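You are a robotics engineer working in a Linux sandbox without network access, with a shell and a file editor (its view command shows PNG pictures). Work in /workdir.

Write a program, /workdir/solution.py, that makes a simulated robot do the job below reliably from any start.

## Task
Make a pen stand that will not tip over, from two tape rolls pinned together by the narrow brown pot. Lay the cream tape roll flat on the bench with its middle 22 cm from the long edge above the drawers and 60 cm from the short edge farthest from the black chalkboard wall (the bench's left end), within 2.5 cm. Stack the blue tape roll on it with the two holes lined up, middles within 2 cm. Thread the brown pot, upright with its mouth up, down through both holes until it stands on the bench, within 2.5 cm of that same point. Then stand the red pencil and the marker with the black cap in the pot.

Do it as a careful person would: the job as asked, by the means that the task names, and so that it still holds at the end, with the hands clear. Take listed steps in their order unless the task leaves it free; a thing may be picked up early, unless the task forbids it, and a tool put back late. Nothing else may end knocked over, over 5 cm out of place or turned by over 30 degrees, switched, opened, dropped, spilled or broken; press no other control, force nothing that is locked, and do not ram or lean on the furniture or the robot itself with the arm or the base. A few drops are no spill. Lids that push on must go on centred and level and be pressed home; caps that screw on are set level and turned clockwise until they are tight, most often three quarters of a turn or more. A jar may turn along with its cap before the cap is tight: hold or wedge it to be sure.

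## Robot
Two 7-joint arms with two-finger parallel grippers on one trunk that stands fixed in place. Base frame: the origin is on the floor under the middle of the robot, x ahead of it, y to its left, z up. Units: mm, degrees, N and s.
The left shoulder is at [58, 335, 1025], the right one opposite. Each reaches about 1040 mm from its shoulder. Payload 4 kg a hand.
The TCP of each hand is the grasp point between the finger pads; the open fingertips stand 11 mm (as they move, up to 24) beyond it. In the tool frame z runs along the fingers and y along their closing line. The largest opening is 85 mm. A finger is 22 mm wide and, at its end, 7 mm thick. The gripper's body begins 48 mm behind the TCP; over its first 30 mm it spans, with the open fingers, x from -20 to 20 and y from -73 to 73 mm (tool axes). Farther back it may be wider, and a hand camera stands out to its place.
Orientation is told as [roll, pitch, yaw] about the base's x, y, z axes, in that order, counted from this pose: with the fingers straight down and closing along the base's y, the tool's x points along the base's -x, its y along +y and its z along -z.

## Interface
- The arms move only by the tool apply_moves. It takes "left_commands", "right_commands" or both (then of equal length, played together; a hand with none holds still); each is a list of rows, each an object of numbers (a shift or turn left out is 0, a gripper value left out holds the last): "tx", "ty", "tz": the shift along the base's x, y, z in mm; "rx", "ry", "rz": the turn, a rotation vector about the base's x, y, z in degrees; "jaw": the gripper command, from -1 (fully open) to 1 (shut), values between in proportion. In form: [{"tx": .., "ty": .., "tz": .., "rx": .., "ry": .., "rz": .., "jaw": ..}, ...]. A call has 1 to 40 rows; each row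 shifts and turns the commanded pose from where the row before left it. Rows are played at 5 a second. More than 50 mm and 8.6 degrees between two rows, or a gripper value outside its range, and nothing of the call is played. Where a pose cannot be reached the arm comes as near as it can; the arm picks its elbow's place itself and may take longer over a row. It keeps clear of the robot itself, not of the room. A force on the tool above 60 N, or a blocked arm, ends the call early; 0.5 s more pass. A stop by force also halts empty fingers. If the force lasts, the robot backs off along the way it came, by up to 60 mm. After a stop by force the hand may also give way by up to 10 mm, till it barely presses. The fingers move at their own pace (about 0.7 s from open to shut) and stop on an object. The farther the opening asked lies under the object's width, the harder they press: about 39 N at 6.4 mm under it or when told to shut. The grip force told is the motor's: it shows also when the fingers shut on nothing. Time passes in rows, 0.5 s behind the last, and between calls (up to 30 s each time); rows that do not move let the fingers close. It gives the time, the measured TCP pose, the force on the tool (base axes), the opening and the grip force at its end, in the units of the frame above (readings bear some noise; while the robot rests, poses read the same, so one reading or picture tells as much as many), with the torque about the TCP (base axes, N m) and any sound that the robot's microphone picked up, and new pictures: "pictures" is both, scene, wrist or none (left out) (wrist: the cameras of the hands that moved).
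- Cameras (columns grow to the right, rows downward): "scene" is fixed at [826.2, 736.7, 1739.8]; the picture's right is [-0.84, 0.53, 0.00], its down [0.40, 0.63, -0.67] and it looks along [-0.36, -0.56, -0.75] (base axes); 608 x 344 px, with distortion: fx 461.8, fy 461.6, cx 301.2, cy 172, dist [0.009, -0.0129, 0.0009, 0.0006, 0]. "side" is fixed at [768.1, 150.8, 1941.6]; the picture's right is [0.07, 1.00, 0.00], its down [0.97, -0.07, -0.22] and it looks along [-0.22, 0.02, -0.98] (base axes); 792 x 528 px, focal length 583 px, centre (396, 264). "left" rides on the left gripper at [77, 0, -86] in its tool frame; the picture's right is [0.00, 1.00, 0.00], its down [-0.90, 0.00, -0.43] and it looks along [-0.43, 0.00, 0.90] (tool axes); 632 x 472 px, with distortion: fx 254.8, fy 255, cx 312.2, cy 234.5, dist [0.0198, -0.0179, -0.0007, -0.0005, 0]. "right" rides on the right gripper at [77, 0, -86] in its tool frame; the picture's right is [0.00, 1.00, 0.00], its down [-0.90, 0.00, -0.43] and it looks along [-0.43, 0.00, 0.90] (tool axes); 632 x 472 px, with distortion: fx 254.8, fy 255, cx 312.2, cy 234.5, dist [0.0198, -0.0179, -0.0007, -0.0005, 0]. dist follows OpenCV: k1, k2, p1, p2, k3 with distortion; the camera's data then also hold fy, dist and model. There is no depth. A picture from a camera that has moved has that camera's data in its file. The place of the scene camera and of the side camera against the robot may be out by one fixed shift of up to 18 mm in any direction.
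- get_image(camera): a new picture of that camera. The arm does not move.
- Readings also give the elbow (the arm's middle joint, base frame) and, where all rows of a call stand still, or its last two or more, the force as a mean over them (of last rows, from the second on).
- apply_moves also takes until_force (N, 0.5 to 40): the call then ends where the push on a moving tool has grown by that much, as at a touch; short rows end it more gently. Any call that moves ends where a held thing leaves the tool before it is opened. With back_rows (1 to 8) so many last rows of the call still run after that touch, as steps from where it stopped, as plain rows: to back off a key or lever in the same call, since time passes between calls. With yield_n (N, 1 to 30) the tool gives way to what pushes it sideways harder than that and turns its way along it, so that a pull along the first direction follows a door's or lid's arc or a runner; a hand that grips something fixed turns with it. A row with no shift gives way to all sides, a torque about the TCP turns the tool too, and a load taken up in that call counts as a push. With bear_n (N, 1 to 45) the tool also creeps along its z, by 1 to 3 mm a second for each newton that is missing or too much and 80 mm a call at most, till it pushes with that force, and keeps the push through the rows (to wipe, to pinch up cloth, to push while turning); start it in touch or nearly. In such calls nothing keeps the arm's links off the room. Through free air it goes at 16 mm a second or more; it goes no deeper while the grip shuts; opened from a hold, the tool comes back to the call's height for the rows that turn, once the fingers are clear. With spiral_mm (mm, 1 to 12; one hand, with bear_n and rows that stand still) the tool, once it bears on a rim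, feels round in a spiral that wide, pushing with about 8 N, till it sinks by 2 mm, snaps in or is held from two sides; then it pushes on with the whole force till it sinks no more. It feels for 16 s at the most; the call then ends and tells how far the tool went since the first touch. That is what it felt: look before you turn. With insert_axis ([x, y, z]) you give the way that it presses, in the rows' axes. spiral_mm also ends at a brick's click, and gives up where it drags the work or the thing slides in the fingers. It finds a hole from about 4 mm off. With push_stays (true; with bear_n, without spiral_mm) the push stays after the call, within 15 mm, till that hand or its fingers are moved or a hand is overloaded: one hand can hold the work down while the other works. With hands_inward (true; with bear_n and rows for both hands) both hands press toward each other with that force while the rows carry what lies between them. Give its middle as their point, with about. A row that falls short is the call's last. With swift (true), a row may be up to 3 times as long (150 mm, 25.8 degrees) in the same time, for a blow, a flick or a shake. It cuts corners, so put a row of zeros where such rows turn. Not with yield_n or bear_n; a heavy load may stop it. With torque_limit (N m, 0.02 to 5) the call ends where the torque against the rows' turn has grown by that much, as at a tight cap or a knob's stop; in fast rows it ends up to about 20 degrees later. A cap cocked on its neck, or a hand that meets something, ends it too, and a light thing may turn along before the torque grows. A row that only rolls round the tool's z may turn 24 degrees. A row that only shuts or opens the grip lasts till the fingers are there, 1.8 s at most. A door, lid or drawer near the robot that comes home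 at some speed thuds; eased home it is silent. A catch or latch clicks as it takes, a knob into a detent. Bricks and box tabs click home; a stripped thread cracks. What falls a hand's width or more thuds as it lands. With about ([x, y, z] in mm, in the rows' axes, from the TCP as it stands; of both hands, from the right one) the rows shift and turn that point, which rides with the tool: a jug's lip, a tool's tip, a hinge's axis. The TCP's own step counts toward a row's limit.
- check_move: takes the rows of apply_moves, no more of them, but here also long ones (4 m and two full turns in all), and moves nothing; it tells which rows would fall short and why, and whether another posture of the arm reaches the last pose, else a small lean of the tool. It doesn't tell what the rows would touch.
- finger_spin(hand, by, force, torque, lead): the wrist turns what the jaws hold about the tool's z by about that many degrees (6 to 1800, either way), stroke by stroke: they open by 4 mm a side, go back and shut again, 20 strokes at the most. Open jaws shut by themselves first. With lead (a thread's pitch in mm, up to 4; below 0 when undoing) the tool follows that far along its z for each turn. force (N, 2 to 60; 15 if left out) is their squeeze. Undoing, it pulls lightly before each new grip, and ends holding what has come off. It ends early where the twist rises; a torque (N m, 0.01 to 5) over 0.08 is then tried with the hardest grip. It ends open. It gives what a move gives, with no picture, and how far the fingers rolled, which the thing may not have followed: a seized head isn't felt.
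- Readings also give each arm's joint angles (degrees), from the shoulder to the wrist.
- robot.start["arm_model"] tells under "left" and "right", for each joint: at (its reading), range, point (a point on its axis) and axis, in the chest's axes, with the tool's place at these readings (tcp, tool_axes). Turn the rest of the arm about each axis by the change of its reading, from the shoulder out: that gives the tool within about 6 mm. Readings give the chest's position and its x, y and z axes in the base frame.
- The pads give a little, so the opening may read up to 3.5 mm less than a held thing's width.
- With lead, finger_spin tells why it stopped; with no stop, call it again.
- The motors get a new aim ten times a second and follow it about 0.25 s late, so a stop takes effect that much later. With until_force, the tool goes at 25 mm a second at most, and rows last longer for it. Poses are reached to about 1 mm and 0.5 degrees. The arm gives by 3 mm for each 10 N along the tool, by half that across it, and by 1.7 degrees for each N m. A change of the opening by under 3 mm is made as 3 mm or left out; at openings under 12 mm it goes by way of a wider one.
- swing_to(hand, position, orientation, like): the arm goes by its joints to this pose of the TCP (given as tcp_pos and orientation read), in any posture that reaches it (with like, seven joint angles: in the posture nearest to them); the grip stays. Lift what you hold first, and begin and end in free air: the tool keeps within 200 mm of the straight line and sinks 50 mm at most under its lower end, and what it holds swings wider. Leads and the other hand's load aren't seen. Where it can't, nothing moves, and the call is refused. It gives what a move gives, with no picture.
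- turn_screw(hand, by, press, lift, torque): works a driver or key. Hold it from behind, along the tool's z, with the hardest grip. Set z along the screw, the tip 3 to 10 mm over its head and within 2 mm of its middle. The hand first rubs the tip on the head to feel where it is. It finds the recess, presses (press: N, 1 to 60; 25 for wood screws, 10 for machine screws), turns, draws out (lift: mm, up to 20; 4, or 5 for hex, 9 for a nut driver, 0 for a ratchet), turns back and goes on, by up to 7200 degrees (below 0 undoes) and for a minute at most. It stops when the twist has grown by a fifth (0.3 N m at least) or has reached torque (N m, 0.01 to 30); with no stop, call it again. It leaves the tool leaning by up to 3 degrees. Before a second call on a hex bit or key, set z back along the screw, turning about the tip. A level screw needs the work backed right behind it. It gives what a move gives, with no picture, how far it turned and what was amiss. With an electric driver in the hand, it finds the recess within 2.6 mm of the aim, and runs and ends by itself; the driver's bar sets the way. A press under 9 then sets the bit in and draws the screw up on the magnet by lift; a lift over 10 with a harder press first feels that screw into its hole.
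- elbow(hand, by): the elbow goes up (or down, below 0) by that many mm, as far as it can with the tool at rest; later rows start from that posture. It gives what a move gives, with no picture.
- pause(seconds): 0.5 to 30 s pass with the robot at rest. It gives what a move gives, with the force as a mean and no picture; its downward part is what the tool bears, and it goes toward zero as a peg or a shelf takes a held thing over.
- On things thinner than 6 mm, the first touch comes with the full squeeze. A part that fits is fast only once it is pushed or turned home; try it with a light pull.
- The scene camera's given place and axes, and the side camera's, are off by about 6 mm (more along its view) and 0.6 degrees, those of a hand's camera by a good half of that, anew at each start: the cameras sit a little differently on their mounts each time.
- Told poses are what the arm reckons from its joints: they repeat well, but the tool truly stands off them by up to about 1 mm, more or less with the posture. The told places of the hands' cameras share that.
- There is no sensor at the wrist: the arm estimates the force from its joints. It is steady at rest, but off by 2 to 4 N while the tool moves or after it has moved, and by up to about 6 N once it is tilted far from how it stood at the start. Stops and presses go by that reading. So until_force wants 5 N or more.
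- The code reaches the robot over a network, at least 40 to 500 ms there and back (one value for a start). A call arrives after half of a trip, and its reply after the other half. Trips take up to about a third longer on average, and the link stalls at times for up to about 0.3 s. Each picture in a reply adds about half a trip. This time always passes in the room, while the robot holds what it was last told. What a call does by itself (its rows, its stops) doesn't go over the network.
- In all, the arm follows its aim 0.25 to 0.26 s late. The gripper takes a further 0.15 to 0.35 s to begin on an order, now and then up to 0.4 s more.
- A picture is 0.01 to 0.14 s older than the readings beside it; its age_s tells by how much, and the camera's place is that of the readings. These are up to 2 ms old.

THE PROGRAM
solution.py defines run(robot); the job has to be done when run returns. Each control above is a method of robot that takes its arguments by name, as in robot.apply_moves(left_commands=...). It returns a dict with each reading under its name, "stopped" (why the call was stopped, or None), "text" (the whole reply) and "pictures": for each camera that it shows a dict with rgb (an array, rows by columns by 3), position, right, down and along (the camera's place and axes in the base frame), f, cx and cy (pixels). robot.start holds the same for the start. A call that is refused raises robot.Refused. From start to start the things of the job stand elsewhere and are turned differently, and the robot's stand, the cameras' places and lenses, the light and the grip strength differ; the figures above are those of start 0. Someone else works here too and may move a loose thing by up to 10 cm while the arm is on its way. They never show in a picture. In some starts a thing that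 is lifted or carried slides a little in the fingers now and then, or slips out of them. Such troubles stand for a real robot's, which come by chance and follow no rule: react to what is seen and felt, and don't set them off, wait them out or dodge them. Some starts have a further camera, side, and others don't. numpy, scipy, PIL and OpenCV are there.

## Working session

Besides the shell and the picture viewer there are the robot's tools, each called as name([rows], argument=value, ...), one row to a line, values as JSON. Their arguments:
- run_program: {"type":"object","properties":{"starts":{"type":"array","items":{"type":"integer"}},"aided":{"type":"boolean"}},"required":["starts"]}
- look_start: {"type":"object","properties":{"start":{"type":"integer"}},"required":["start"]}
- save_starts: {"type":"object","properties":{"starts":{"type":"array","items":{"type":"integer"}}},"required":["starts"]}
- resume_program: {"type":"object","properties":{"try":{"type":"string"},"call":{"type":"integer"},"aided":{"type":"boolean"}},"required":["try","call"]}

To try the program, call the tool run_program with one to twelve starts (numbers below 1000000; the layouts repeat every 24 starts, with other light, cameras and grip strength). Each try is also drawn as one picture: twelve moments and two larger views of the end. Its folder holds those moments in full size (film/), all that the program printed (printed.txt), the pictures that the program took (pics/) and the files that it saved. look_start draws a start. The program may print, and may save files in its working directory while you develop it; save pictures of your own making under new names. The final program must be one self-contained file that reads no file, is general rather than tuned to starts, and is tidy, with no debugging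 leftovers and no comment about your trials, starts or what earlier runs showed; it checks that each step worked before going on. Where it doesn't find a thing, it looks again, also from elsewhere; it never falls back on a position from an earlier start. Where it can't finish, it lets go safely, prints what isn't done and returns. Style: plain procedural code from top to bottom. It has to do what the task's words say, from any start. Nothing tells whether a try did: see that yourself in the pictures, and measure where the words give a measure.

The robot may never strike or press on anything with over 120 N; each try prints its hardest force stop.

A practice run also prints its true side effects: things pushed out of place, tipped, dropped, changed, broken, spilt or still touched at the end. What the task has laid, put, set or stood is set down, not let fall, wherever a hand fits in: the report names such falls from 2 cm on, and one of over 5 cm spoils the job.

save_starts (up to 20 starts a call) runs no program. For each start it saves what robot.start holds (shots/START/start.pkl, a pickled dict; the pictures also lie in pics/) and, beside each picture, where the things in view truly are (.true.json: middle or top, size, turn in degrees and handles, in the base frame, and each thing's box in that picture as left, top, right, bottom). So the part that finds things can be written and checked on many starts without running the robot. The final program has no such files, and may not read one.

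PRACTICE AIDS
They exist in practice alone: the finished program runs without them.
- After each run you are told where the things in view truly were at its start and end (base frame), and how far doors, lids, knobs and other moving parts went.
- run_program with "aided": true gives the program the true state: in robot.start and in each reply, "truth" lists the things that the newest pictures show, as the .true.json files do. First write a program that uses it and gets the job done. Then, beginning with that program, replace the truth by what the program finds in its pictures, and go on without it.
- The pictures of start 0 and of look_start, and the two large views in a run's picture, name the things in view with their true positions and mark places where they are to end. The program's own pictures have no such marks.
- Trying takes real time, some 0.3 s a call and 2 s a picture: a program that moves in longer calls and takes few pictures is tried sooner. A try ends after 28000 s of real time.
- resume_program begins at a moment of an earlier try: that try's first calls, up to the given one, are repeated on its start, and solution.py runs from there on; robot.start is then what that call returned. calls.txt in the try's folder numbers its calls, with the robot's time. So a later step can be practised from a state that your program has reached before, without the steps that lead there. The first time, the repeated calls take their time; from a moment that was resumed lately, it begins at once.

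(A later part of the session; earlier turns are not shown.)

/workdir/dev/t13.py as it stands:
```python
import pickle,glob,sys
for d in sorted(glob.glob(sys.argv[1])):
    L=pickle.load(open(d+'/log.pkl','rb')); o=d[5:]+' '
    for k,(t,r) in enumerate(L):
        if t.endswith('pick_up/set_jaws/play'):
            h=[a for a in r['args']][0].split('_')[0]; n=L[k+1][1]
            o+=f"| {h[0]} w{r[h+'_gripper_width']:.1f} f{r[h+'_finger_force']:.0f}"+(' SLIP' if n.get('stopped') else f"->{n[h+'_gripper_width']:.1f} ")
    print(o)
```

run_program(starts=[108,109,110,111,112,113,114,115,116,117,118,119])

```text
start 108: the program ran to its end; ended at 266 s after 137 calls; force stops 0; side effects: none; picture: runs/023_start108/film.png
truly, at the start (base frame, mm): masking tape middle [677.0, 13.0, 862.0], turned -158.0 degrees; packing bench top [862.0, -370.0, 850.0], turned -90.0 degrees; masking tape middle [767.0, -213.0, 862.0], turned -176.0 degrees; brush pot middle [847.0, -46.0, 900.0], turned 167.0 degrees; pencil middle [500.0, 85.0, 854.0], turned 13.0 degrees; brush pot top [847.0, -46.0, 854.0], turned 167.0 degrees; marker middle [532.0, -136.0, 858.0], turned -90.0 degrees; marker cap middle [532.0, -82.0, 858.0], turned -90.0 degrees; left bench drawer middle [649.0, 177.0, 730.0], slid to 0.0 (shut 0.0, open 360.0)
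truly, at the end (base frame, mm): masking tape middle [662.0, -47.0, 862.0], turned -158.0 degrees; packing bench top [862.0, -370.0, 850.0], turned -90.0 degrees; masking tape middle [662.0, -45.0, 887.0], turned -177.0 degrees; brush pot middle [661.0, -42.0, 900.0], turned 166.0 degrees; pencil middle [681.0, -41.0, 939.0], turned -2.0 degrees; brush pot top [661.0, -42.0, 854.0], turned 166.0 degrees; marker middle [650.0, -43.0, 918.0], turned 31.0 degrees; marker cap middle [650.0, -43.0, 972.0], turned 31.0 degrees
truly, parts that move: left bench drawer slides from 0 (shut) to 360 (open) mm: 0 at the start, 0 to 0 on the way, 0 at the end; desk fan speed dial turns from 0 (shut) to 120 (open) degrees: 0 at the start, 0 to 0 on the way, 0 at the end; middle bench drawer slides from 0 (shut) to 360 (open) mm: 0 at the start, 0 to 0 on the way, 0 at the end
Setback: the brown pot has moved
The pen stand is built and both pens stand in it.

start 109: the program ran to its end; ended at 261 s after 142 calls; force stops 0; side effects: none; picture: runs/023_start109/film.png
truly, at the start (base frame, mm): masking tape middle [738.0, 72.0, 862.0], turned 116.0 degrees; packing bench top [862.0, -320.0, 850.0], turned -90.0 degrees; masking tape middle [694.0, -182.0, 862.0], turned -92.0 degrees; brush pot middle [868.0, -112.0, 900.0], turned -15.0 degrees; pencil middle [474.0, 278.0, 854.0], turned -94.0 degrees; brush pot top [868.0, -112.0, 854.0], turned -15.0 degrees; marker middle [532.0, -86.0, 858.0], turned -90.0 degrees; marker cap middle [532.0, -32.0, 858.0], turned -90.0 degrees
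truly, at the end (base frame, mm): masking tape middle [662.0, -1.0, 862.0], turned 116.0 degrees; packing bench top [862.0, -320.0, 850.0], turned -90.0 degrees; masking tape middle [663.0, -2.0, 887.0], turned -93.0 degrees; brush pot middle [668.0, -6.0, 900.0], turned -9.0 degrees; pencil middle [687.0, -12.0, 939.0], turned -29.0 degrees; brush pot top [668.0, -6.0, 854.0], turned -9.0 degrees; marker middle [663.0, -14.0, 918.0], turned 15.0 degrees; marker cap middle [663.0, -14.0, 972.0], turned 15.0 degrees
truly, parts that move: left bench drawer slides from 0 (shut) to 360 (open) mm: 0 at the start, 0 to 0 on the way, 0 at the end; desk fan speed dial turns from 0 (shut) to 120 (open) degrees: 0 at the start, 0 to 0 on the way, 0 at the end; desk fan vanes turns from 0 (shut) to 180 (open) degrees: 0 at the start, 0 to 0 on the way, 0 at the end; middle bench drawer slides from 0 (shut) to 360 (open) mm: 0 at the start, 0 to 0 on the way, 0 at the end
Setback: the red pencil is not between the fingers
The pen stand is built and both pens stand in it.

start 110: the program ran to its end; ended at 266 s after 128 calls; force stops 0; side effects: none; picture: runs/023_start110/film.png
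truly, at the start (base frame, mm): masking tape middle [766.0, 29.0, 862.0], turned 35.0 degrees; packing bench top [912.0, -370.0, 850.0], turned -90.0 degrees; masking tape middle [837.0, -264.0, 862.0], turned 11.0 degrees; brush pot middle [911.0, -133.0, 900.0], turned -87.0 degrees; pencil middle [539.0, 270.0, 854.0], turned -75.0 degrees; brush pot top [911.0, -133.0, 854.0], turned -87.0 degrees; marker middle [583.0, -136.0, 858.0], turned -90.0 degrees; marker cap middle [583.0, -82.0, 858.0], turned -90.0 degrees
truly, at the end (base frame, mm): masking tape middle [712.0, -47.0, 862.0], turned 34.0 degrees; packing bench top [912.0, -370.0, 850.0], turned -90.0 degrees; masking tape middle [715.0, -47.0, 887.0], turned 10.0 degrees; brush pot middle [716.0, -46.0, 900.0], turned -87.0 degrees; pencil middle [737.0, -44.0, 939.0], turned -172.0 degrees; brush pot top [716.0, -46.0, 854.0], turned -87.0 degrees; marker middle [704.0, -45.0, 918.0], turned 30.0 degrees; marker cap middle [704.0, -45.0, 972.0], turned 30.0 degrees
truly, parts that move: left bench drawer slides from 0 (shut) to 360 (open) mm: 0 at the start, 0 to 0 on the way, 0 at the end; desk fan speed dial turns from 0 (shut) to 120 (open) degrees: 0 at the start, 0 to 0 on the way, 0 at the end; middle bench drawer slides from 0 (shut) to 360 (open) mm: 0 at the start, 0 to 0 on the way, 0 at the end
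The pen stand is built and both pens stand in it.

start 111: the program ran to its end; ended at 284 s after 127 calls; force stops 0; side effects: none; picture: runs/023_start111/film.png
truly, at the start (base frame, mm): masking tape middle [727.0, 166.0, 862.0], turned -86.0 degrees; packing bench top [862.0, -320.0, 850.0], turned -90.0 degrees; masking tape middle [709.0, -161.0, 862.0], turned -167.0 degrees; brush pot middle [843.0, -23.0, 900.0], turned -63.0 degrees; pencil middle [512.0, 162.0, 854.0], turned -135.0 degrees; brush pot top [843.0, -23.0, 854.0], turned -63.0 degrees; marker middle [532.0, -86.0, 858.0], turned -90.0 degrees; marker cap middle [532.0, -32.0, 858.0], turned -90.0 degrees; left bench drawer middle [649.0, 227.0, 730.0], slid to 0.0 (shut 0.0, open 360.0)
truly, at the end (base frame, mm): masking tape middle [664.0, 1.0, 862.0], turned -86.0 degrees; packing bench top [862.0, -320.0, 850.0], turned -90.0 degrees; masking tape middle [666.0, 1.0, 887.0], turned -168.0 degrees; brush pot middle [667.0, 2.0, 900.0], turned -63.0 degrees; pencil middle [688.0, 2.0, 939.0], turned 177.0 degrees; brush pot top [667.0, 2.0, 854.0], turned -63.0 degrees; marker middle [657.0, 6.0, 918.0], turned 15.0 degrees; marker cap middle [657.0, 6.0, 972.0], turned 15.0 degrees
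truly, parts that move: left bench drawer slides from 0 (shut) to 360 (open) mm: 0 at the start, 0 to 0 on the way, 0 at the end; desk fan speed dial turns from 0 (shut) to 120 (open) degrees: 0 at the start, 0 to 0 on the way, 0 at the end; desk fan vanes turns from 0 (shut) to 180 (open) degrees: 0 at the start, 0 to 0 on the way, 0 at the end; middle bench drawer slides from 0 (shut) to 360 (open) mm: 0 at the start, 0 to 0 on the way, 0 at the end
The pen stand is built and both pens stand in it.

start 112: the program ran to its end; ended at 239 s after 129 calls; force stops 0; side effects: none; picture: runs/023_start112/film.png
truly, at the start (base frame, mm): masking tape middle [722.0, 207.0, 862.0], turned 3.0 degrees; packing bench top [912.0, -320.0, 850.0], turned -90.0 degrees; masking tape middle [711.0, -138.0, 862.0], turned -106.0 degrees; brush pot middle [841.0, -37.0, 900.0], turned -46.0 degrees; pencil middle [588.0, 196.0, 854.0], turned 97.0 degrees; brush pot top [841.0, -37.0, 854.0], turned -46.0 degrees; marker middle [583.0, -86.0, 858.0], turned -90.0 degrees; marker cap middle [583.0, -32.0, 858.0], turned -90.0 degrees; left bench drawer middle [699.0, 227.0, 730.0], slid to 0.0 (shut 0.0, open 360.0)
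truly, at the end (base frame, mm): masking tape middle [713.0, 2.0, 862.0], turned 1.0 degrees; packing bench top [912.0, -320.0, 850.0], turned -90.0 degrees; masking tape middle [714.0, 2.0, 887.0], turned -138.0 degrees; brush pot middle [717.0, -5.0, 900.0], turned -47.0 degrees; pencil middle [738.0, 0.0, 939.0], turned 24.0 degrees; brush pot top [717.0, -5.0, 854.0], turned -47.0 degrees; marker middle [710.0, 3.0, 918.0], turned 15.0 degrees
truly, parts that move: left bench drawer slides from 0 (shut) to 360 (open) mm: 0 at the start, 0 to 0 on the way, 0 at the end; desk fan speed dial turns from 0 (shut) to 120 (open) degrees: 0 at the start, 0 to 0 on the way, 0 at the end; middle bench drawer slides from 0 (shut) to 360 (open) mm: 0 at the start, 0 to 0 on the way, 0 at the end
The pen stand is built and both pens stand in it.

start 113: the program ran to its end; ended at 239 s after 127 calls; force stops 0; side effects: none; picture: runs/023_start113/film.png
truly, at the start (base frame, mm): masking tape middle [704.0, 71.0, 862.0], turned 75.0 degrees; packing bench top [862.0, -320.0, 850.0], turned -90.0 degrees; masking tape middle [666.0, -215.0, 862.0], turned -76.0 degrees; brush pot middle [790.0, -122.0, 900.0], turned 61.0 degrees; pencil middle [504.0, 191.0, 854.0], turned -87.0 degrees; brush pot top [790.0, -122.0, 854.0], turned 61.0 degrees; marker middle [532.0, -86.0, 858.0], turned -90.0 degrees; marker cap middle [532.0, -32.0, 858.0], turned -90.0 degrees
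truly, at the end (base frame, mm): masking tape middle [660.0, 3.0, 862.0], turned 74.0 degrees; packing bench top [862.0, -320.0, 850.0], turned -90.0 degrees; masking tape middle [663.0, 2.0, 887.0], turned -76.0 degrees; brush pot middle [661.0, 5.0, 900.0], turned 61.0 degrees; pencil middle [682.0, 7.0, 939.0], turned -169.0 degrees; brush pot top [661.0, 5.0, 854.0], turned 61.0 degrees; marker middle [652.0, 14.0, 918.0], turned 15.0 degrees; marker cap middle [652.0, 14.0, 972.0], turned 15.0 degrees
truly, parts that move: middle bench drawer slides from 0 (shut) to 360 (open) mm: 0 at the start, 0 to 0 on the way, 0 at the end; left bench drawer slides from 0 (shut) to 360 (open) mm: 0 at the start, 0 to 0 on the way, 0 at the end; desk fan speed dial turns from 0 (shut) to 120 (open) degrees: 0 at the start, 0 to 0 on the way, 0 at the end
The pen stand is built and both pens stand in it.

start 114: the program ran to its end; ended at 267 s after 125 calls; force stops 0; side effects: none; picture: runs/023_start114/film.png
truly, at the start (base frame, mm): masking tape middle [721.0, 121.0, 862.0], turned -5.0 degrees; packing bench top [912.0, -320.0, 850.0], turned -90.0 degrees; masking tape middle [679.0, -146.0, 862.0], turned 84.0 degrees; brush pot middle [839.0, -119.0, 900.0], turned 75.0 degrees; pencil middle [530.0, 252.0, 854.0], turned -115.0 degrees; brush pot top [839.0, -119.0, 854.0], turned 75.0 degrees; marker middle [582.0, -86.0, 858.0], turned -90.0 degrees; marker cap middle [582.0, -32.0, 858.0], turned -90.0 degrees; left bench drawer middle [699.0, 227.0, 730.0], slid to 0.0 (shut 0.0, open 360.0)
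truly, at the end (base frame, mm): masking tape middle [710.0, 0.0, 862.0], turned -6.0 degrees; packing bench top [912.0, -320.0, 850.0], turned -90.0 degrees; masking tape middle [712.0, -1.0, 887.0], turned 84.0 degrees; brush pot middle [712.0, 2.0, 900.0], turned 75.0 degrees; pencil middle [731.0, -1.0, 939.0], turned 174.0 degrees; brush pot top [712.0, 2.0, 854.0], turned 75.0 degrees; marker middle [700.0, 4.0, 918.0], turned 30.0 degrees; marker cap middle [700.0, 4.0, 972.0], turned 30.0 degrees
truly, parts that move: left bench drawer slides from 0 (shut) to 360 (open) mm: 0 at the start, 0 to 0 on the way, 0 at the end; desk fan speed dial turns from 0 (shut) to 120 (open) degrees: 0 at the start, 0 to 0 on the way, 0 at the end; middle bench drawer slides from 0 (shut) to 360 (open) mm: 0 at the start, 0 to 0 on the way, 0 at the end
The pen stand is built and both pens stand in it.

start 115: the program ran to its end; ended at 250 s after 128 calls; force stops 0; side effects: none; picture: runs/023_start115/film.png
truly, at the start (base frame, mm): masking tape middle [811.0, 255.0, 862.0], turned 175.0 degrees; packing bench top [912.0, -270.0, 850.0], turned -90.0 degrees; masking tape middle [823.0, -166.0, 862.0], turned 106.0 degrees; brush pot middle [932.0, -13.0, 900.0], turned -84.0 degrees; pencil middle [506.0, -39.0, 854.0], turned -99.0 degrees; brush pot top [932.0, -13.0, 854.0], turned -84.0 degrees; marker middle [583.0, -36.0, 858.0], turned -90.0 degrees; marker cap middle [583.0, 18.0, 858.0], turned -90.0 degrees
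truly, at the end (base frame, mm): masking tape middle [713.0, 55.0, 862.0], turned 176.0 degrees; packing bench top [912.0, -270.0, 850.0], turned -90.0 degrees; masking tape middle [714.0, 54.0, 887.0], turned 107.0 degrees; brush pot middle [714.0, 54.0, 900.0], turned -85.0 degrees; pencil middle [734.0, 52.0, 939.0], turned -2.0 degrees; brush pot top [714.0, 54.0, 854.0], turned -85.0 degrees; marker middle [705.0, 58.0, 918.0], turned -30.0 degrees; marker cap middle [705.0, 58.0, 972.0], turned -30.0 degrees
truly, parts that move: left bench drawer slides from 0 (shut) to 360 (open) mm: 0 at the start, 0 to 0 on the way, 0 at the end; desk fan speed dial turns from 0 (shut) to 120 (open) degrees: 0 at the start, 0 to 0 on the way, 0 at the end; desk fan vanes turns from 0 (shut) to 180 (open) degrees: 0 at the start, 0 to 0 on the way, 0 at the end; middle bench drawer slides from 0 (shut) to 360 (open) mm: 0 at the start, 0 to 0 on the way, 0 at the end; spray bottle trigger turns from 0 (shut) to 20 (open) degrees: -0 at the start, -0 to -0 on the way, -0 at the end
The pen stand is built and both pens stand in it.

start 116: the program ran to its end; ended at 254 s after 126 calls; force stops 0; side effects: none; picture: runs/023_start116/film.png
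truly, at the start (base frame, mm): masking tape middle [618.0, 173.0, 862.0], turned 69.0 degrees; packing bench top [812.0, -270.0, 850.0], turned -90.0 degrees; masking tape middle [636.0, -103.0, 862.0], turned 1.0 degrees; brush pot middle [737.0, 16.0, 900.0], turned -169.0 degrees; pencil middle [523.0, 402.0, 854.0], turned 153.0 degrees; brush pot top [737.0, 16.0, 854.0], turned -169.0 degrees; marker middle [482.0, -36.0, 858.0], turned -90.0 degrees; marker cap middle [483.0, 18.0, 858.0], turned -90.0 degrees; middle bench drawer middle [599.0, -270.0, 730.0], slid to 0.0 (shut 0.0, open 360.0)
truly, at the end (base frame, mm): masking tape middle [613.0, 51.0, 862.0], turned 70.0 degrees; packing bench top [812.0, -270.0, 850.0], turned -90.0 degrees; masking tape middle [615.0, 51.0, 887.0], turned 1.0 degrees; brush pot middle [617.0, 51.0, 900.0], turned -169.0 degrees; pencil middle [637.0, 48.0, 939.0], turned -9.0 degrees; brush pot top [617.0, 51.0, 854.0], turned -169.0 degrees; marker middle [603.0, 54.0, 918.0], turned 29.0 degrees; marker cap middle [603.0, 54.0, 972.0], turned 29.0 degrees
truly, parts that move: middle bench drawer slides from 0 (shut) to 360 (open) mm: 0 at the start, 0 to 0 on the way, 0 at the end; desk fan speed dial turns from 0 (shut) to 120 (open) degrees: 0 at the start, 0 to 0 on the way, 0 at the end; left bench drawer slides from 0 (shut) to 360 (open) mm: 0 at the start, 0 to 0 on the way, 0 at the end
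The pen stand is built and both pens stand in it.

start 117: the program ran to its end; ended at 258 s after 135 calls; force stops 0; side effects: none; picture: runs/023_start117/film.png
truly, at the start (base frame, mm): masking tape middle [640.0, 100.0, 862.0], turned -76.0 degrees; packing bench top [812.0, -270.0, 850.0], turned -90.0 degrees; masking tape middle [583.0, -127.0, 862.0], turned -95.0 degrees; brush pot middle [822.0, -60.0, 900.0], turned 141.0 degrees; pencil middle [420.0, 164.0, 854.0], turned -86.0 degrees; brush pot top [822.0, -60.0, 854.0], turned 141.0 degrees; marker middle [482.0, -36.0, 858.0], turned -90.0 degrees; marker cap middle [483.0, 18.0, 858.0], turned -90.0 degrees
truly, at the end (base frame, mm): masking tape middle [615.0, 52.0, 862.0], turned -77.0 degrees; packing bench top [812.0, -270.0, 850.0], turned -90.0 degrees; masking tape middle [618.0, 52.0, 887.0], turned -95.0 degrees; brush pot middle [616.0, 56.0, 900.0], turned 141.0 degrees; pencil middle [637.0, 53.0, 938.0], turned 169.0 degrees; brush pot top [616.0, 56.0, 854.0], turned 141.0 degrees; marker middle [615.0, 43.0, 918.0], turned 30.0 degrees; marker cap middle [615.0, 43.0, 972.0], turned 30.0 degrees
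truly, parts that move: middle bench drawer slides from 0 (shut) to 360 (open) mm: 0 at the start, 0 to 0 on the way, 0 at the end; left bench drawer slides from 0 (shut) to 360 (open) mm: 0 at the start, 0 to 0 on the way, 0 at the end
Setback: the red pencil has moved
The pen stand is built and both pens stand in it.

start 118: the program ran to its end; ended at 250 s after 126 calls; force stops 0; side effects: none; picture: runs/023_start118/film.png
truly, at the start (base frame, mm): masking tape middle [717.0, 100.0, 862.0], turned -147.0 degrees; packing bench top [912.0, -270.0, 850.0], turned -90.0 degrees; masking tape middle [724.0, -139.0, 862.0], turned -58.0 degrees; brush pot middle [874.0, -48.0, 900.0], turned 158.0 degrees; pencil middle [567.0, 150.0, 854.0], turned 111.0 degrees; brush pot top [874.0, -48.0, 854.0], turned 158.0 degrees; marker middle [582.0, -36.0, 858.0], turned -90.0 degrees; marker cap middle [583.0, 18.0, 858.0], turned -90.0 degrees
truly, at the end (base frame, mm): masking tape middle [710.0, 51.0, 862.0], turned -146.0 degrees; packing bench top [912.0, -270.0, 850.0], turned -90.0 degrees; masking tape middle [710.0, 50.0, 887.0], turned -58.0 degrees; brush pot middle [710.0, 51.0, 900.0], turned 156.0 degrees; pencil middle [730.0, 53.0, 939.0], turned 13.0 degrees; brush pot top [710.0, 51.0, 854.0], turned 156.0 degrees; marker middle [708.0, 62.0, 918.0], turned -16.0 degrees; marker cap middle [708.0, 62.0, 972.0], turned -16.0 degrees
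truly, parts that move: middle bench drawer slides from 0 (shut) to 360 (open) mm: 0 at the start, 0 to 0 on the way, 0 at the end; left bench drawer slides from 0 (shut) to 360 (open) mm: 0 at the start, 0 to 0 on the way, 0 at the end
The pen stand is built and both pens stand in it.

start 119: the program ran to its end; ended at 276 s after 137 calls; force stops 0; side effects: none; picture: runs/023_start119/film.png
truly, at the start (base frame, mm): masking tape middle [764.0, 200.0, 862.0], turned -97.0 degrees; packing bench top [912.0, -320.0, 850.0], turned -90.0 degrees; masking tape middle [728.0, -195.0, 862.0], turned -32.0 degrees; brush pot middle [869.0, -40.0, 900.0], turned -130.0 degrees; pencil middle [590.0, 192.0, 854.0], turned -103.0 degrees; brush pot top [869.0, -40.0, 854.0], turned -130.0 degrees; marker middle [583.0, -86.0, 858.0], turned -90.0 degrees; marker cap middle [583.0, -32.0, 858.0], turned -90.0 degrees; middle bench drawer middle [699.0, -320.0, 730.0], slid to 0.0 (shut 0.0, open 360.0)
truly, at the end (base frame, mm): masking tape middle [714.0, 3.0, 862.0], turned -98.0 degrees; packing bench top [912.0, -320.0, 850.0], turned -90.0 degrees; masking tape middle [717.0, 3.0, 887.0], turned -34.0 degrees; brush pot middle [717.0, 4.0, 900.0], turned -130.0 degrees; pencil middle [738.0, 6.0, 939.0], turned 172.0 degrees; brush pot top [717.0, 4.0, 854.0], turned -130.0 degrees; marker middle [707.0, -2.0, 918.0], turned 30.0 degrees
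truly, parts that move: middle bench drawer slides from 0 (shut) to 360 (open) mm: 0 at the start, 0 to 0 on the way, 0 at the end; left bench drawer slides from 0 (shut) to 360 (open) mm: 0 at the start, 0 to 0 on the way, 0 at the end; desk fan speed dial turns from 0 (shut) to 120 (open) degrees: 0 at the start, 0 to 0 on the way, 0 at the end; desk fan vanes turns from 0 (shut) to 180 (open) degrees: 0 at the start, 0 to 0 on the way, 0 at the end
Setback: the red pencil has moved
The pen stand is built and both pens stand in it.
```

```bash
cd /workdir && for s in 108 109 112; do echo == $s; grep -E "pot|touch|PRINT" runs/023_start$s/dbg.txt | cut -c1-130 | awk '$1>55' | head -28; done; python dev/t13.py 'runs/023*'
```

```text
== 108
60 locate brown pot 0.67 [848.0 -46.1 900.5] [0.00 0.00 1.00] 
60 GRASP brown pot right [845.2 -47.1 935.5] [20 40 -0] direct True cost 8
62     keep_aim brown pot 0.71 [847.4 -47.3 900.5] [0.00 0.00 1.00] moved [-0.6 -1.2 0.0] 0.0 
64     keep_aim brown pot 0.02 [841.5 -35.2 900.5] [0.00 0.00 1.00] moved [-5.9 12.1 0.0] 0.0 
66 PRINT Setback: the brown pot has moved
69 locate brown pot 0.70 [794.7 -92.8 900.5] [0.00 0.00 1.00] 
69 GRASP brown pot right [791.9 -93.8 935.5] [18 30 0] direct True cost 2
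71     keep_aim brown pot 0.75 [794.3 -92.5 900.5] [0.00 0.00 1.00] moved [-0.4 0.3 0.0] 0.0 
73     keep_aim brown pot 0.73 [795.7 -93.2 900.5] [0.00 0.00 1.00] moved [1.4 -0.7 0.0] 0.0 
76     keep_aim brown pot 0.67 [794.5 -90.3 900.5] [0.00 0.00 1.00] moved [-1.2 2.9 0.0] 0.0 
81     measure_load brown pot 0.74 [663.2 -48.5 972.7] [-0.03 0.04 1.00] moved [-0.8 -2.7 -3.2] 2.9 
84     touch -2.6 [18 29 2] [33 36 11 85 -10 31 -0]
90 locate brown pot 0.53 [662.4 -41.5 900.5] [0.00 0.00 1.00] 
97     touch -1.7 [12 0 0] [28 42 5 78 -4 61 -34]
104     measure_stand brown pot 0.40 [665.4 -37.9 900.5] [0.00 0.00 1.00] moved [2.9 3.6 0.0] 0.0 
107     touch 4.1 [-33 84 -3] [17 45 -17 116 3 -63 8]
113 locate brown pot 0.50 [662.5 -41.9 900.5] [0.00 0.00 1.00] 
120     touch -1.4 [90 -0 0] [22 41 -11 81 8 59 56]
127     measure_stand brown pot 0.49 [661.9 -42.9 900.5] [0.00 0.00 1.00] moved [-0.6 -1.1 0.0] 0.0 
130     touch 0.1 [31 90 1] [-3 57 -33 127 13 -83 25]
137 locate brown pot 0.46 [661.9 -41.7 900.5] [0.00 0.00 1.00] 
137 PRINT The pen stand is built and both pens stand in it.
== 109
58 locate brown pot 0.69 [869.8 -113.3 900.4] [0.00 0.00 1.00] 
58 GRASP brown pot right [866.9 -114.1 935.4] [15 40 0] direct True cost -1
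60     keep_aim brown pot 0.68 [867.3 -112.8 900.4] [0.00 0.00 1.00] moved [-2.5 0.5 0.0] 0.0 
62     keep_aim brown pot 0.56 [870.7 -112.8 900.4] [0.00 0.00 1.00] moved [3.4 0.0 0.0] 0.0 
65     keep_aim brown pot 0.62 [869.8 -111.9 900.4] [0.00 0.00 1.00] moved [-0.9 0.9 0.0] 0.0 
70     measure_load brown pot 0.64 [659.8 -2.4 974.5] [0.03 -0.03 1.00] moved [-4.3 0.5 -2.0] 2.2 
73     touch 3.3 [15 41 -2] [46 36 19 93 12 14 -30]
79 locate brown pot 0.58 [668.6 -6.9 900.4] [0.00 0.00 1.00] 
86     touch -1.7 [85 -0 0] [10 27 16 107 -10 47 -75]
92 PRINT Setback: the red pencil is not between the fingers
95 locate brown pot 0.57 [668.8 -7.1 900.4] [0.00 0.00 1.00] 
102     touch -1.7 [-96 -0 0] [6 29 -15 105 10 47 70]
109     measure_stand brown pot 0.49 [668.4 -5.1 900.4] [0.00 0.00 1.00] moved [-0.3 2.0 0.0] 0.0 
112     touch 4.0 [-35 85 -2] [-13 60 -55 117 6 -58 41]
118 locate brown pot 0.54 [668.8 -7.2 900.4] [0.00 0.00 1.00] 
125     touch -1.6 [90 -0 0] [31 43 -4 76 3 62 56]
132     measure_stand brown pot 0.50 [669.9 -11.3 900.4] [0.00 0.00 1.00] moved [1.1 -4.1 0.0] 0.0 
135     touch 0.8 [15 91 2] [72 64 50 123 -23 -67 -40]
142 locate brown pot 0.51 [668.9 -7.1 900.4] [0.00 0.00 1.00] 
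142 PRINT The pen stand is built and both pens stand in it.
== 112
61 locate brown pot 0.71 [844.1 -38.5 900.6] [0.00 0.00 1.00] 
61 GRASP brown pot right [841.3 -39.6 935.6] [21 40 0] direct True cost 4
63     keep_aim brown pot 0.72 [840.9 -37.1 900.6] [0.00 0.00 1.00] moved [-3.2 1.4 0.0] 0.0 
65     keep_aim brown pot 0.62 [844.2 -35.8 900.6] [0.00 0.00 1.00] moved [3.3 1.3 0.0] 0.0 
68     keep_aim brown pot 0.64 [842.9 -35.1 900.6] [0.00 0.00 1.00] moved [-1.3 0.7 0.0] 0.0 
73     measure_load brown pot 0.67 [711.9 1.4 981.6] [0.03 -0.05 1.00] moved [-4.3 0.2 5.1] 3.5 
76     touch 4.9 [21 41 -3] [40 41 17 83 -6 17 -4]
82 locate brown pot 0.58 [719.7 -6.2 900.6] [0.00 0.00 1.00] 
89     touch -1.9 [97 0 -0] [16 39 14 85 -10 57 -96]
96     measure_stand brown pot 0.51 [720.5 -0.9 900.6] [0.00 0.00 1.00] moved [0.9 5.3 0.0] 0.0 
99     touch 1.9 [-23 86 -3] [47 49 28 112 -3 -62 -22]
105 locate brown pot 0.55 [720.0 -6.3 900.6] [0.00 0.00 1.00] 
112     touch -1.5 [90 -0 0] [32 48 4 64 -3 68 62]
119     measure_stand brown pot 0.53 [719.8 -9.0 900.6] [0.00 0.00 1.00] moved [-0.2 -2.7 0.0] 0.0 
122     touch 1.4 [15 90 2] [62 59 39 113 -23 -63 -26]
129 locate brown pot 0.54 [719.9 -6.2 900.6] [0.00 0.00 1.00] 
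129 PRINT The pen stand is built and both pens stand in it.
023_start108 | l w18.9 f43->18.9 | r w19.2 f42->19.2 | r w59.1 f43->59.1 | l w7.5 f43->7.5 | r w15.6 f43->15.6 
023_start109 | l w18.4 f29->18.4 | r w17.2 f30->16.8 | r w59.2 f29->58.8 | l w7.6 f30 SLIP| l w7.2 f30->7.2 | r w15.6 f30->15.6 
023_start110 | l w20.3 f27->20.3 | r w20.0 f27->20.0 | r w58.3 f27->58.3 | l w7.5 f27->7.5 | r w15.7 f27->15.7 
023_start111 | l w19.4 f38->19.4 | r w19.4 f37->19.4 | r w58.7 f38->58.7 | l w7.6 f38->7.6 | r w15.5 f38->15.5 
023_start112 | l w19.2 f20->19.5 | r w17.1 f19->16.5 | r w58.8 f20->58.8 | l w7.5 f20->7.2 | r w15.6 f19->15.6 
023_start113 | l w19.6 f39->19.6 | r w19.6 f40->19.6 | r w57.2 f40->57.2 | l w7.6 f40->7.6 | r w15.6 f40->15.6 
023_start114 | l w18.3 f25->18.3 | r w19.1 f25->19.1 | r w59.2 f25->59.2 | l w7.5 f25->7.5 | r w15.7 f25->15.7 
023_start115 | l w20.3 f27->20.3 | r w20.0 f27->20.0 | r w57.1 f26->57.1 | r w7.2 f27->7.2 | l w15.7 f27->15.7 
023_start116 | l w19.5 f20->19.5 | r w18.5 f20->18.5 | r w57.8 f20->57.8 | l w7.3 f21->7.3 | r w15.5 f21->15.5 
023_start117 | l w19.1 f21->19.1 | r w19.5 f22->19.5 | r w59.2 f22->59.2 | l w7.6 f22->7.6 | r w15.5 f22->15.5 
023_start118 | l w19.2 f21->19.2 | r w19.2 f21->19.2 | r w58.1 f20->58.1 | l w7.0 f20->7.0 | l w15.5 f21->15.5 
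023_start119 | l w18.0 f31->18.0 | r w19.6 f32->19.6 | r w59.2 f32->59.2 | l w7.7 f32->7.7 | r w15.6 f32->15.6 
```

View /workdir/runs/023_start109/film.png

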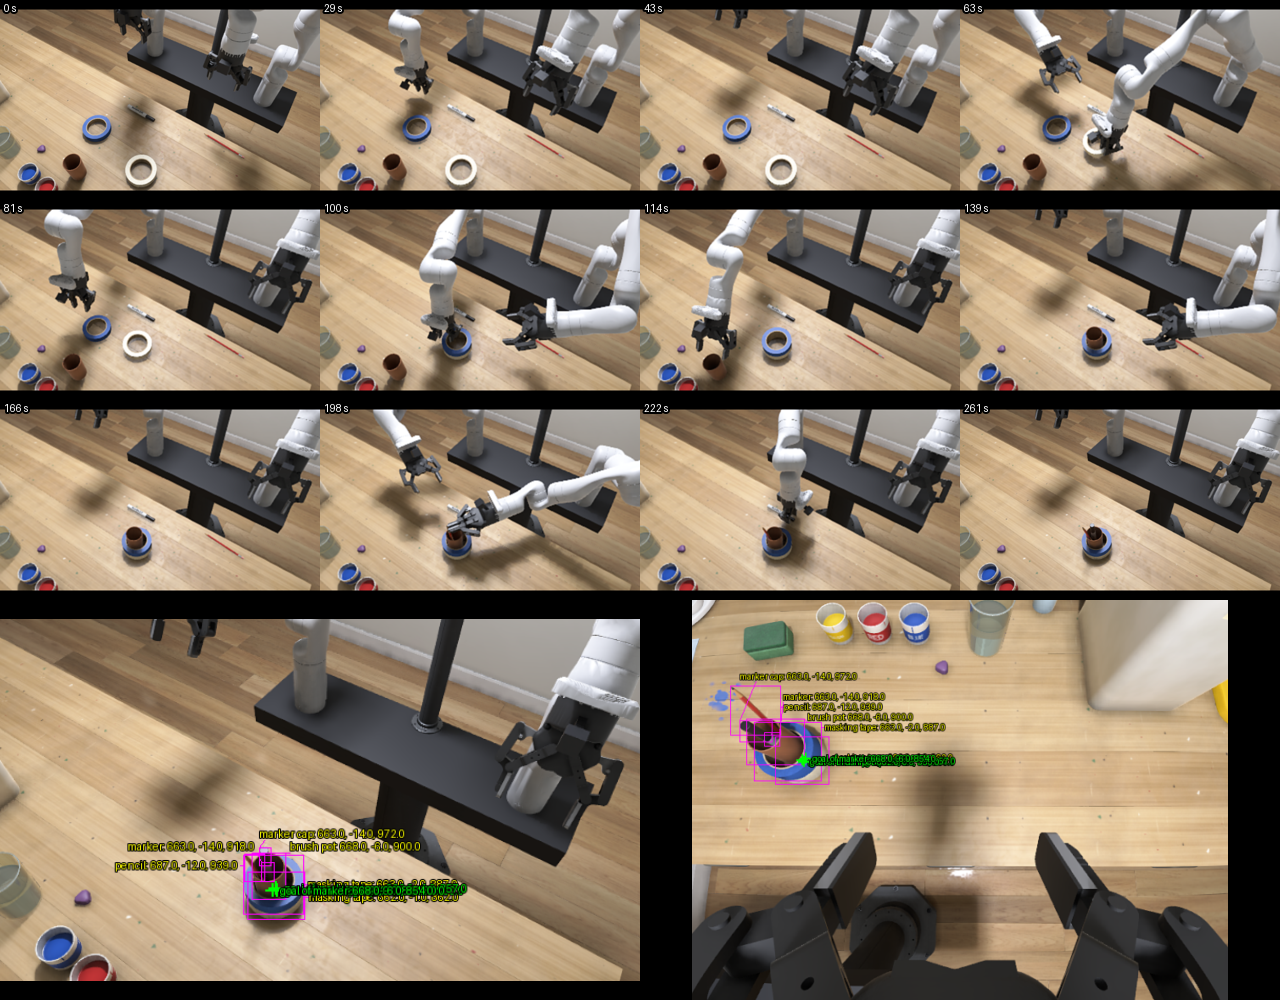

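```bash
cd /workdir && grep -h "measure_load brown" runs/01[234]*/dbg.txt | cut -c1-170; grep -h -A2 "measure_load brown" runs/02[03]*/dbg.txt | grep -v "^--" | grep -E "measure_load|touch" | cut -c1-120 | paste - - | cut -c1-135; cat dev/show.py
```

```text
71     measure_load brown pot 0.71 [665.0 -58.2 964.2] [-0.02 0.06 1.00] moved [1.7 -2.6 -3.6] 3.8 err [2.0 -3.2 -2.8] truetilt 1
71     measure_load brown pot 0.63 [717.5 2.5 967.3] [-0.11 0.04 0.99] moved [5.0 -1.7 -0.7] 7.0 err [6.5 -0.5 -1.7] truetilt 1
71     measure_load brown pot 0.70 [662.9 -4.3 960.2] [-0.05 0.01 1.00] moved [2.0 -0.0 -7.2] 2.8 err [1.9 -0.3 -3.8] truetilt 0
80     measure_load brown pot 0.70 [665.6 -1.4 966.8] [0.03 -0.04 1.00] moved [1.1 2.4 -1.0] 2.7 err [0.6 1.6 -2.2] truetilt 1
70     measure_load brown pot 0.73 [715.9 0.3 966.9] [-0.01 0.03 1.00] moved [-0.1 -2.9 -0.8] 1.9 err [0.9 -1.7 -2.1] truetilt 0
116     measure_load brown pot 0.74 [666.1 -2.7 965.3] [-0.04 -0.00 1.00] moved [0.5 -0.1 -2.3] 2.1 err [1.1 0.3 -2.7] truetilt 0
71     measure_load brown pot 0.73 [712.2 53.3 966.0] [-0.01 -0.04 1.00] moved [-1.3 -1.5 -1.6] 2.5 err [0.2 -0.7 -1.0] truetilt 0
70     measure_load brown pot 0.73 [613.6 52.4 963.1] [-0.02 0.01 1.00] moved [-0.7 -1.0 -5.6] 1.6 err [1.6 0.4 0.1] truetilt 0
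70     measure_load brown pot 0.74 [619.6 49.9 965.5] [-0.01 0.05 1.00] moved [1.6 -2.0 -2.8] 3.3 err [2.6 -2.1 -2.5] truetilt 1
70     measure_load brown pot 0.71 [711.6 50.1 966.5] [0.01 0.02 1.00] moved [0.6 -1.3 -1.1] 1.5 err [0.6 -0.9 -0.5] truetilt 0
70     measure_load brown pot 0.73 [714.2 0.6 966.0] [0.00 0.04 1.00] moved [1.3 -0.9 -2.2] 1.9 err [0.2 0.6 -1.0] truetilt 1
75     measure_load brown pot 0.70 [720.9 51.5 967.4] [0.00 0.04 1.00] moved [-1.1 -1.4 -1.2] 2.2 err [0.9 -0.5 -1.6] truetilt 0
72     measure_load brown pot 0.75 [613.3 -0.0 966.7] [-0.01 0.01 1.00] moved [-0.4 -1.1 -1.1] 1.1 err [1.3 -1.0 -1.3] truetilt 1
79     measure_load brown pot 0.72 [675.3 53.1 954.6] [0.03 0.04 1.00] moved [10.1 1.5 -13.9] 2.6 	82     measure_load brown pot 0.74 [
85     touch 0.1 [19 43 3] [-12 20 -27 124 1 -3 7]	169     measure_load brown pot 0.70 [664.4 50.5 968.8] [-0.03 0.01 1.00] moved [-2.2
172     touch 1.0 [15 29 1] [37 43 2 71 12 40 -29]	72     measure_load brown pot 0.75 [713.7 -1.5 966.7] [-0.02 -0.01 1.00] moved [-2.4
75     touch -0.8 [17 59 -1] [38 42 9 100 -29 -21 16]	71     measure_load brown pot 0.72 [712.4 -54.4 963.8] [0.01 0.05 1.00] moved [-0
74     touch -2.6 [11 41 3] [37 38 17 90 -8 14 -10]	74     measure_load brown pot 0.73 [673.8 -1.0 966.3] [-0.03 -0.02 1.00] moved [2.7
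77     touch -1.5 [-22 29 -2] [33 39 7 79 -5 34 -5]	71     measure_load brown pot 0.69 [661.8 0.4 973.5] [0.03 -0.03 1.00] moved [-4.1 
74     touch 5.7 [23 41 -2] [38 36 9 94 13 11 -21]	70     measure_load brown pot 0.68 [616.6 -1.1 963.5] [-0.05 -0.02 1.00] moved [0.6 
73     touch -2.6 [-24 28 -2] [28 34 -6 88 10 30 -16]	71     measure_load brown pot 0.70 [663.0 -55.1 964.7] [0.02 0.06 1.00] moved [-1
74     touch -1.6 [12 42 3] [42 34 19 100 -8 8 -12]	74     measure_load brown pot 0.69 [713.3 54.4 967.9] [0.02 0.01 1.00] moved [0.3 0
77     touch 0.0 [-16 51 1] [39 38 19 101 5 -7 -18]	71     measure_load brown pot 0.67 [713.8 52.3 969.1] [0.03 -0.03 1.00] moved [-2.8
74     touch 2.3 [18 41 -2] [43 44 14 77 9 21 -25]	80     measure_load brown pot 0.76 [616.4 -0.1 965.4] [-0.04 0.03 1.00] moved [1.1 -
83     touch -3.6 [26 29 3] [42 34 18 90 -21 30 12]	80     measure_load brown pot 0.63 [661.1 50.4 965.7] [-0.02 -0.00 1.00] moved [0.0
83     touch -0.3 [-14 29 -1] [31 35 6 85 5 31 -17]	72     measure_load brown pot 0.68 [619.6 0.8 965.8] [-0.03 0.01 1.00] moved [1.1 0
75     touch -1.2 [-25 28 0] [40 34 13 88 -8 31 -1]	81     measure_load brown pot 0.74 [663.2 -48.5 972.7] [-0.03 0.04 1.00] moved [-0.
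84     touch -2.6 [18 29 2] [33 36 11 85 -10 31 -0]	70     measure_load brown pot 0.64 [659.8 -2.4 974.5] [0.03 -0.03 1.00] moved [-4.3
73     touch 3.3 [15 41 -2] [46 36 19 93 12 14 -30]	71     measure_load brown pot 0.72 [715.1 -49.3 974.5] [0.03 0.00 1.00] moved [0.7 
74     touch -0.9 [13 52 -0] [42 39 20 100 -19 -8 2]	70     measure_load brown pot 0.69 [666.7 -2.4 977.3] [-0.02 0.03 1.00] moved [-2.
73     touch 0.6 [22 40 1] [33 36 4 92 9 13 -18]	73     measure_load brown pot 0.67 [711.9 1.4 981.6] [0.03 -0.05 1.00] moved [-4.3 0.2
76     touch 4.9 [21 41 -3] [40 41 17 83 -6 17 -4]	71     measure_load brown pot 0.74 [666.1 1.0 971.5] [-0.03 0.02 1.00] moved [1.2 -2
74     touch -3.8 [16 29 2] [41 39 16 79 -8 35 -10]	70     measure_load brown pot 0.73 [710.5 -4.4 972.3] [0.02 0.06 1.00] moved [-1.4 
73     touch -2.4 [15 41 3] [34 40 7 86 13 14 -28]	71     measure_load brown pot 0.74 [715.8 53.2 974.9] [-0.03 0.01 1.00] moved [-1.4 
74     touch 0.3 [20 58 1] [40 43 8 94 -32 -16 18]	70     measure_load brown pot 0.74 [613.9 49.5 975.2] [-0.00 0.01 1.00] moved [-1.1 
73     touch 0.2 [27 30 1] [34 36 -4 84 13 30 -19]	70     measure_load brown pot 0.72 [617.2 48.7 971.6] [-0.00 0.05 1.00] moved [-0.7 
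73     touch -2.6 [20 41 3] [46 34 11 96 24 12 -42]	70     measure_load brown pot 0.74 [709.7 49.6 972.2] [0.02 0.00 1.00] moved [0.0 -
73     touch -3.9 [19 51 -0] [50 43 23 90 7 -1 -27]	73     measure_load brown pot 0.73 [719.8 0.7 972.9] [0.03 0.00 1.00] moved [1.0 -1
76     touch -1.9 [20 51 -0] [41 40 17 95 13 -4 -26]	
import sys; sys.path.insert(0,'dev')
import numpy as np, cv2
def draw(M, v, name, pose, im, col=(0,255,0), k=1, off=(0,0)):
    c,a=pose; e1=M.unit(np.cross(a,[.3,.5,.8])); e2=np.cross(a,e1)
    t=np.linspace(0,2*np.pi,28,endpoint=False)
    for h in (-1,1):
        P=c+h*a*M.LENGTH[name]/2+M.RADIUS[name]*(np.cos(t)[:,None]*e1+np.sin(t)[:,None]*e2)
        for u in M.project(v,P):
            cv2.circle(im,(int((u[0]+.5-off[0])*k),int((u[1]+.5-off[1])*k)),1,col,-1)
def crop(M,v,name,poses,size=200,k=2,gamma=0.7,both=True):
    u=M.project(v,poses[0][0]); x0=int(np.clip(u[0]-size/2,0,v['rgb'].shape[1]-size)); y0=int(np.clip(u[1]-size/2,0,v['rgb'].shape[0]-size))
    im=(255*(v['rgb'][y0:y0+size,x0:x0+size,::-1]/255)**gamma).astype(np.uint8)
    im=cv2.resize(im,None,fx=k,fy=k,interpolation=cv2.INTER_CUBIC)
    for p,col in zip(poses,[(0,255,0),(255,0,255),(255,255,0)]): draw(M,v,name,p,im,col,k,(x0,y0))
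    if not both: return im
    m=M.likeness(v,name)[y0:y0+size,x0:x0+size]
    mm=np.dstack([np.nan_to_num(m*255,nan=90),np.nan_to_num(m*255),np.nan_to_num(m*255)]).astype(np.uint8)
    return np.hstack([im,cv2.resize(mm,None,fx=k,fy=k,interpolation=cv2.INTER_NEAREST)])
```

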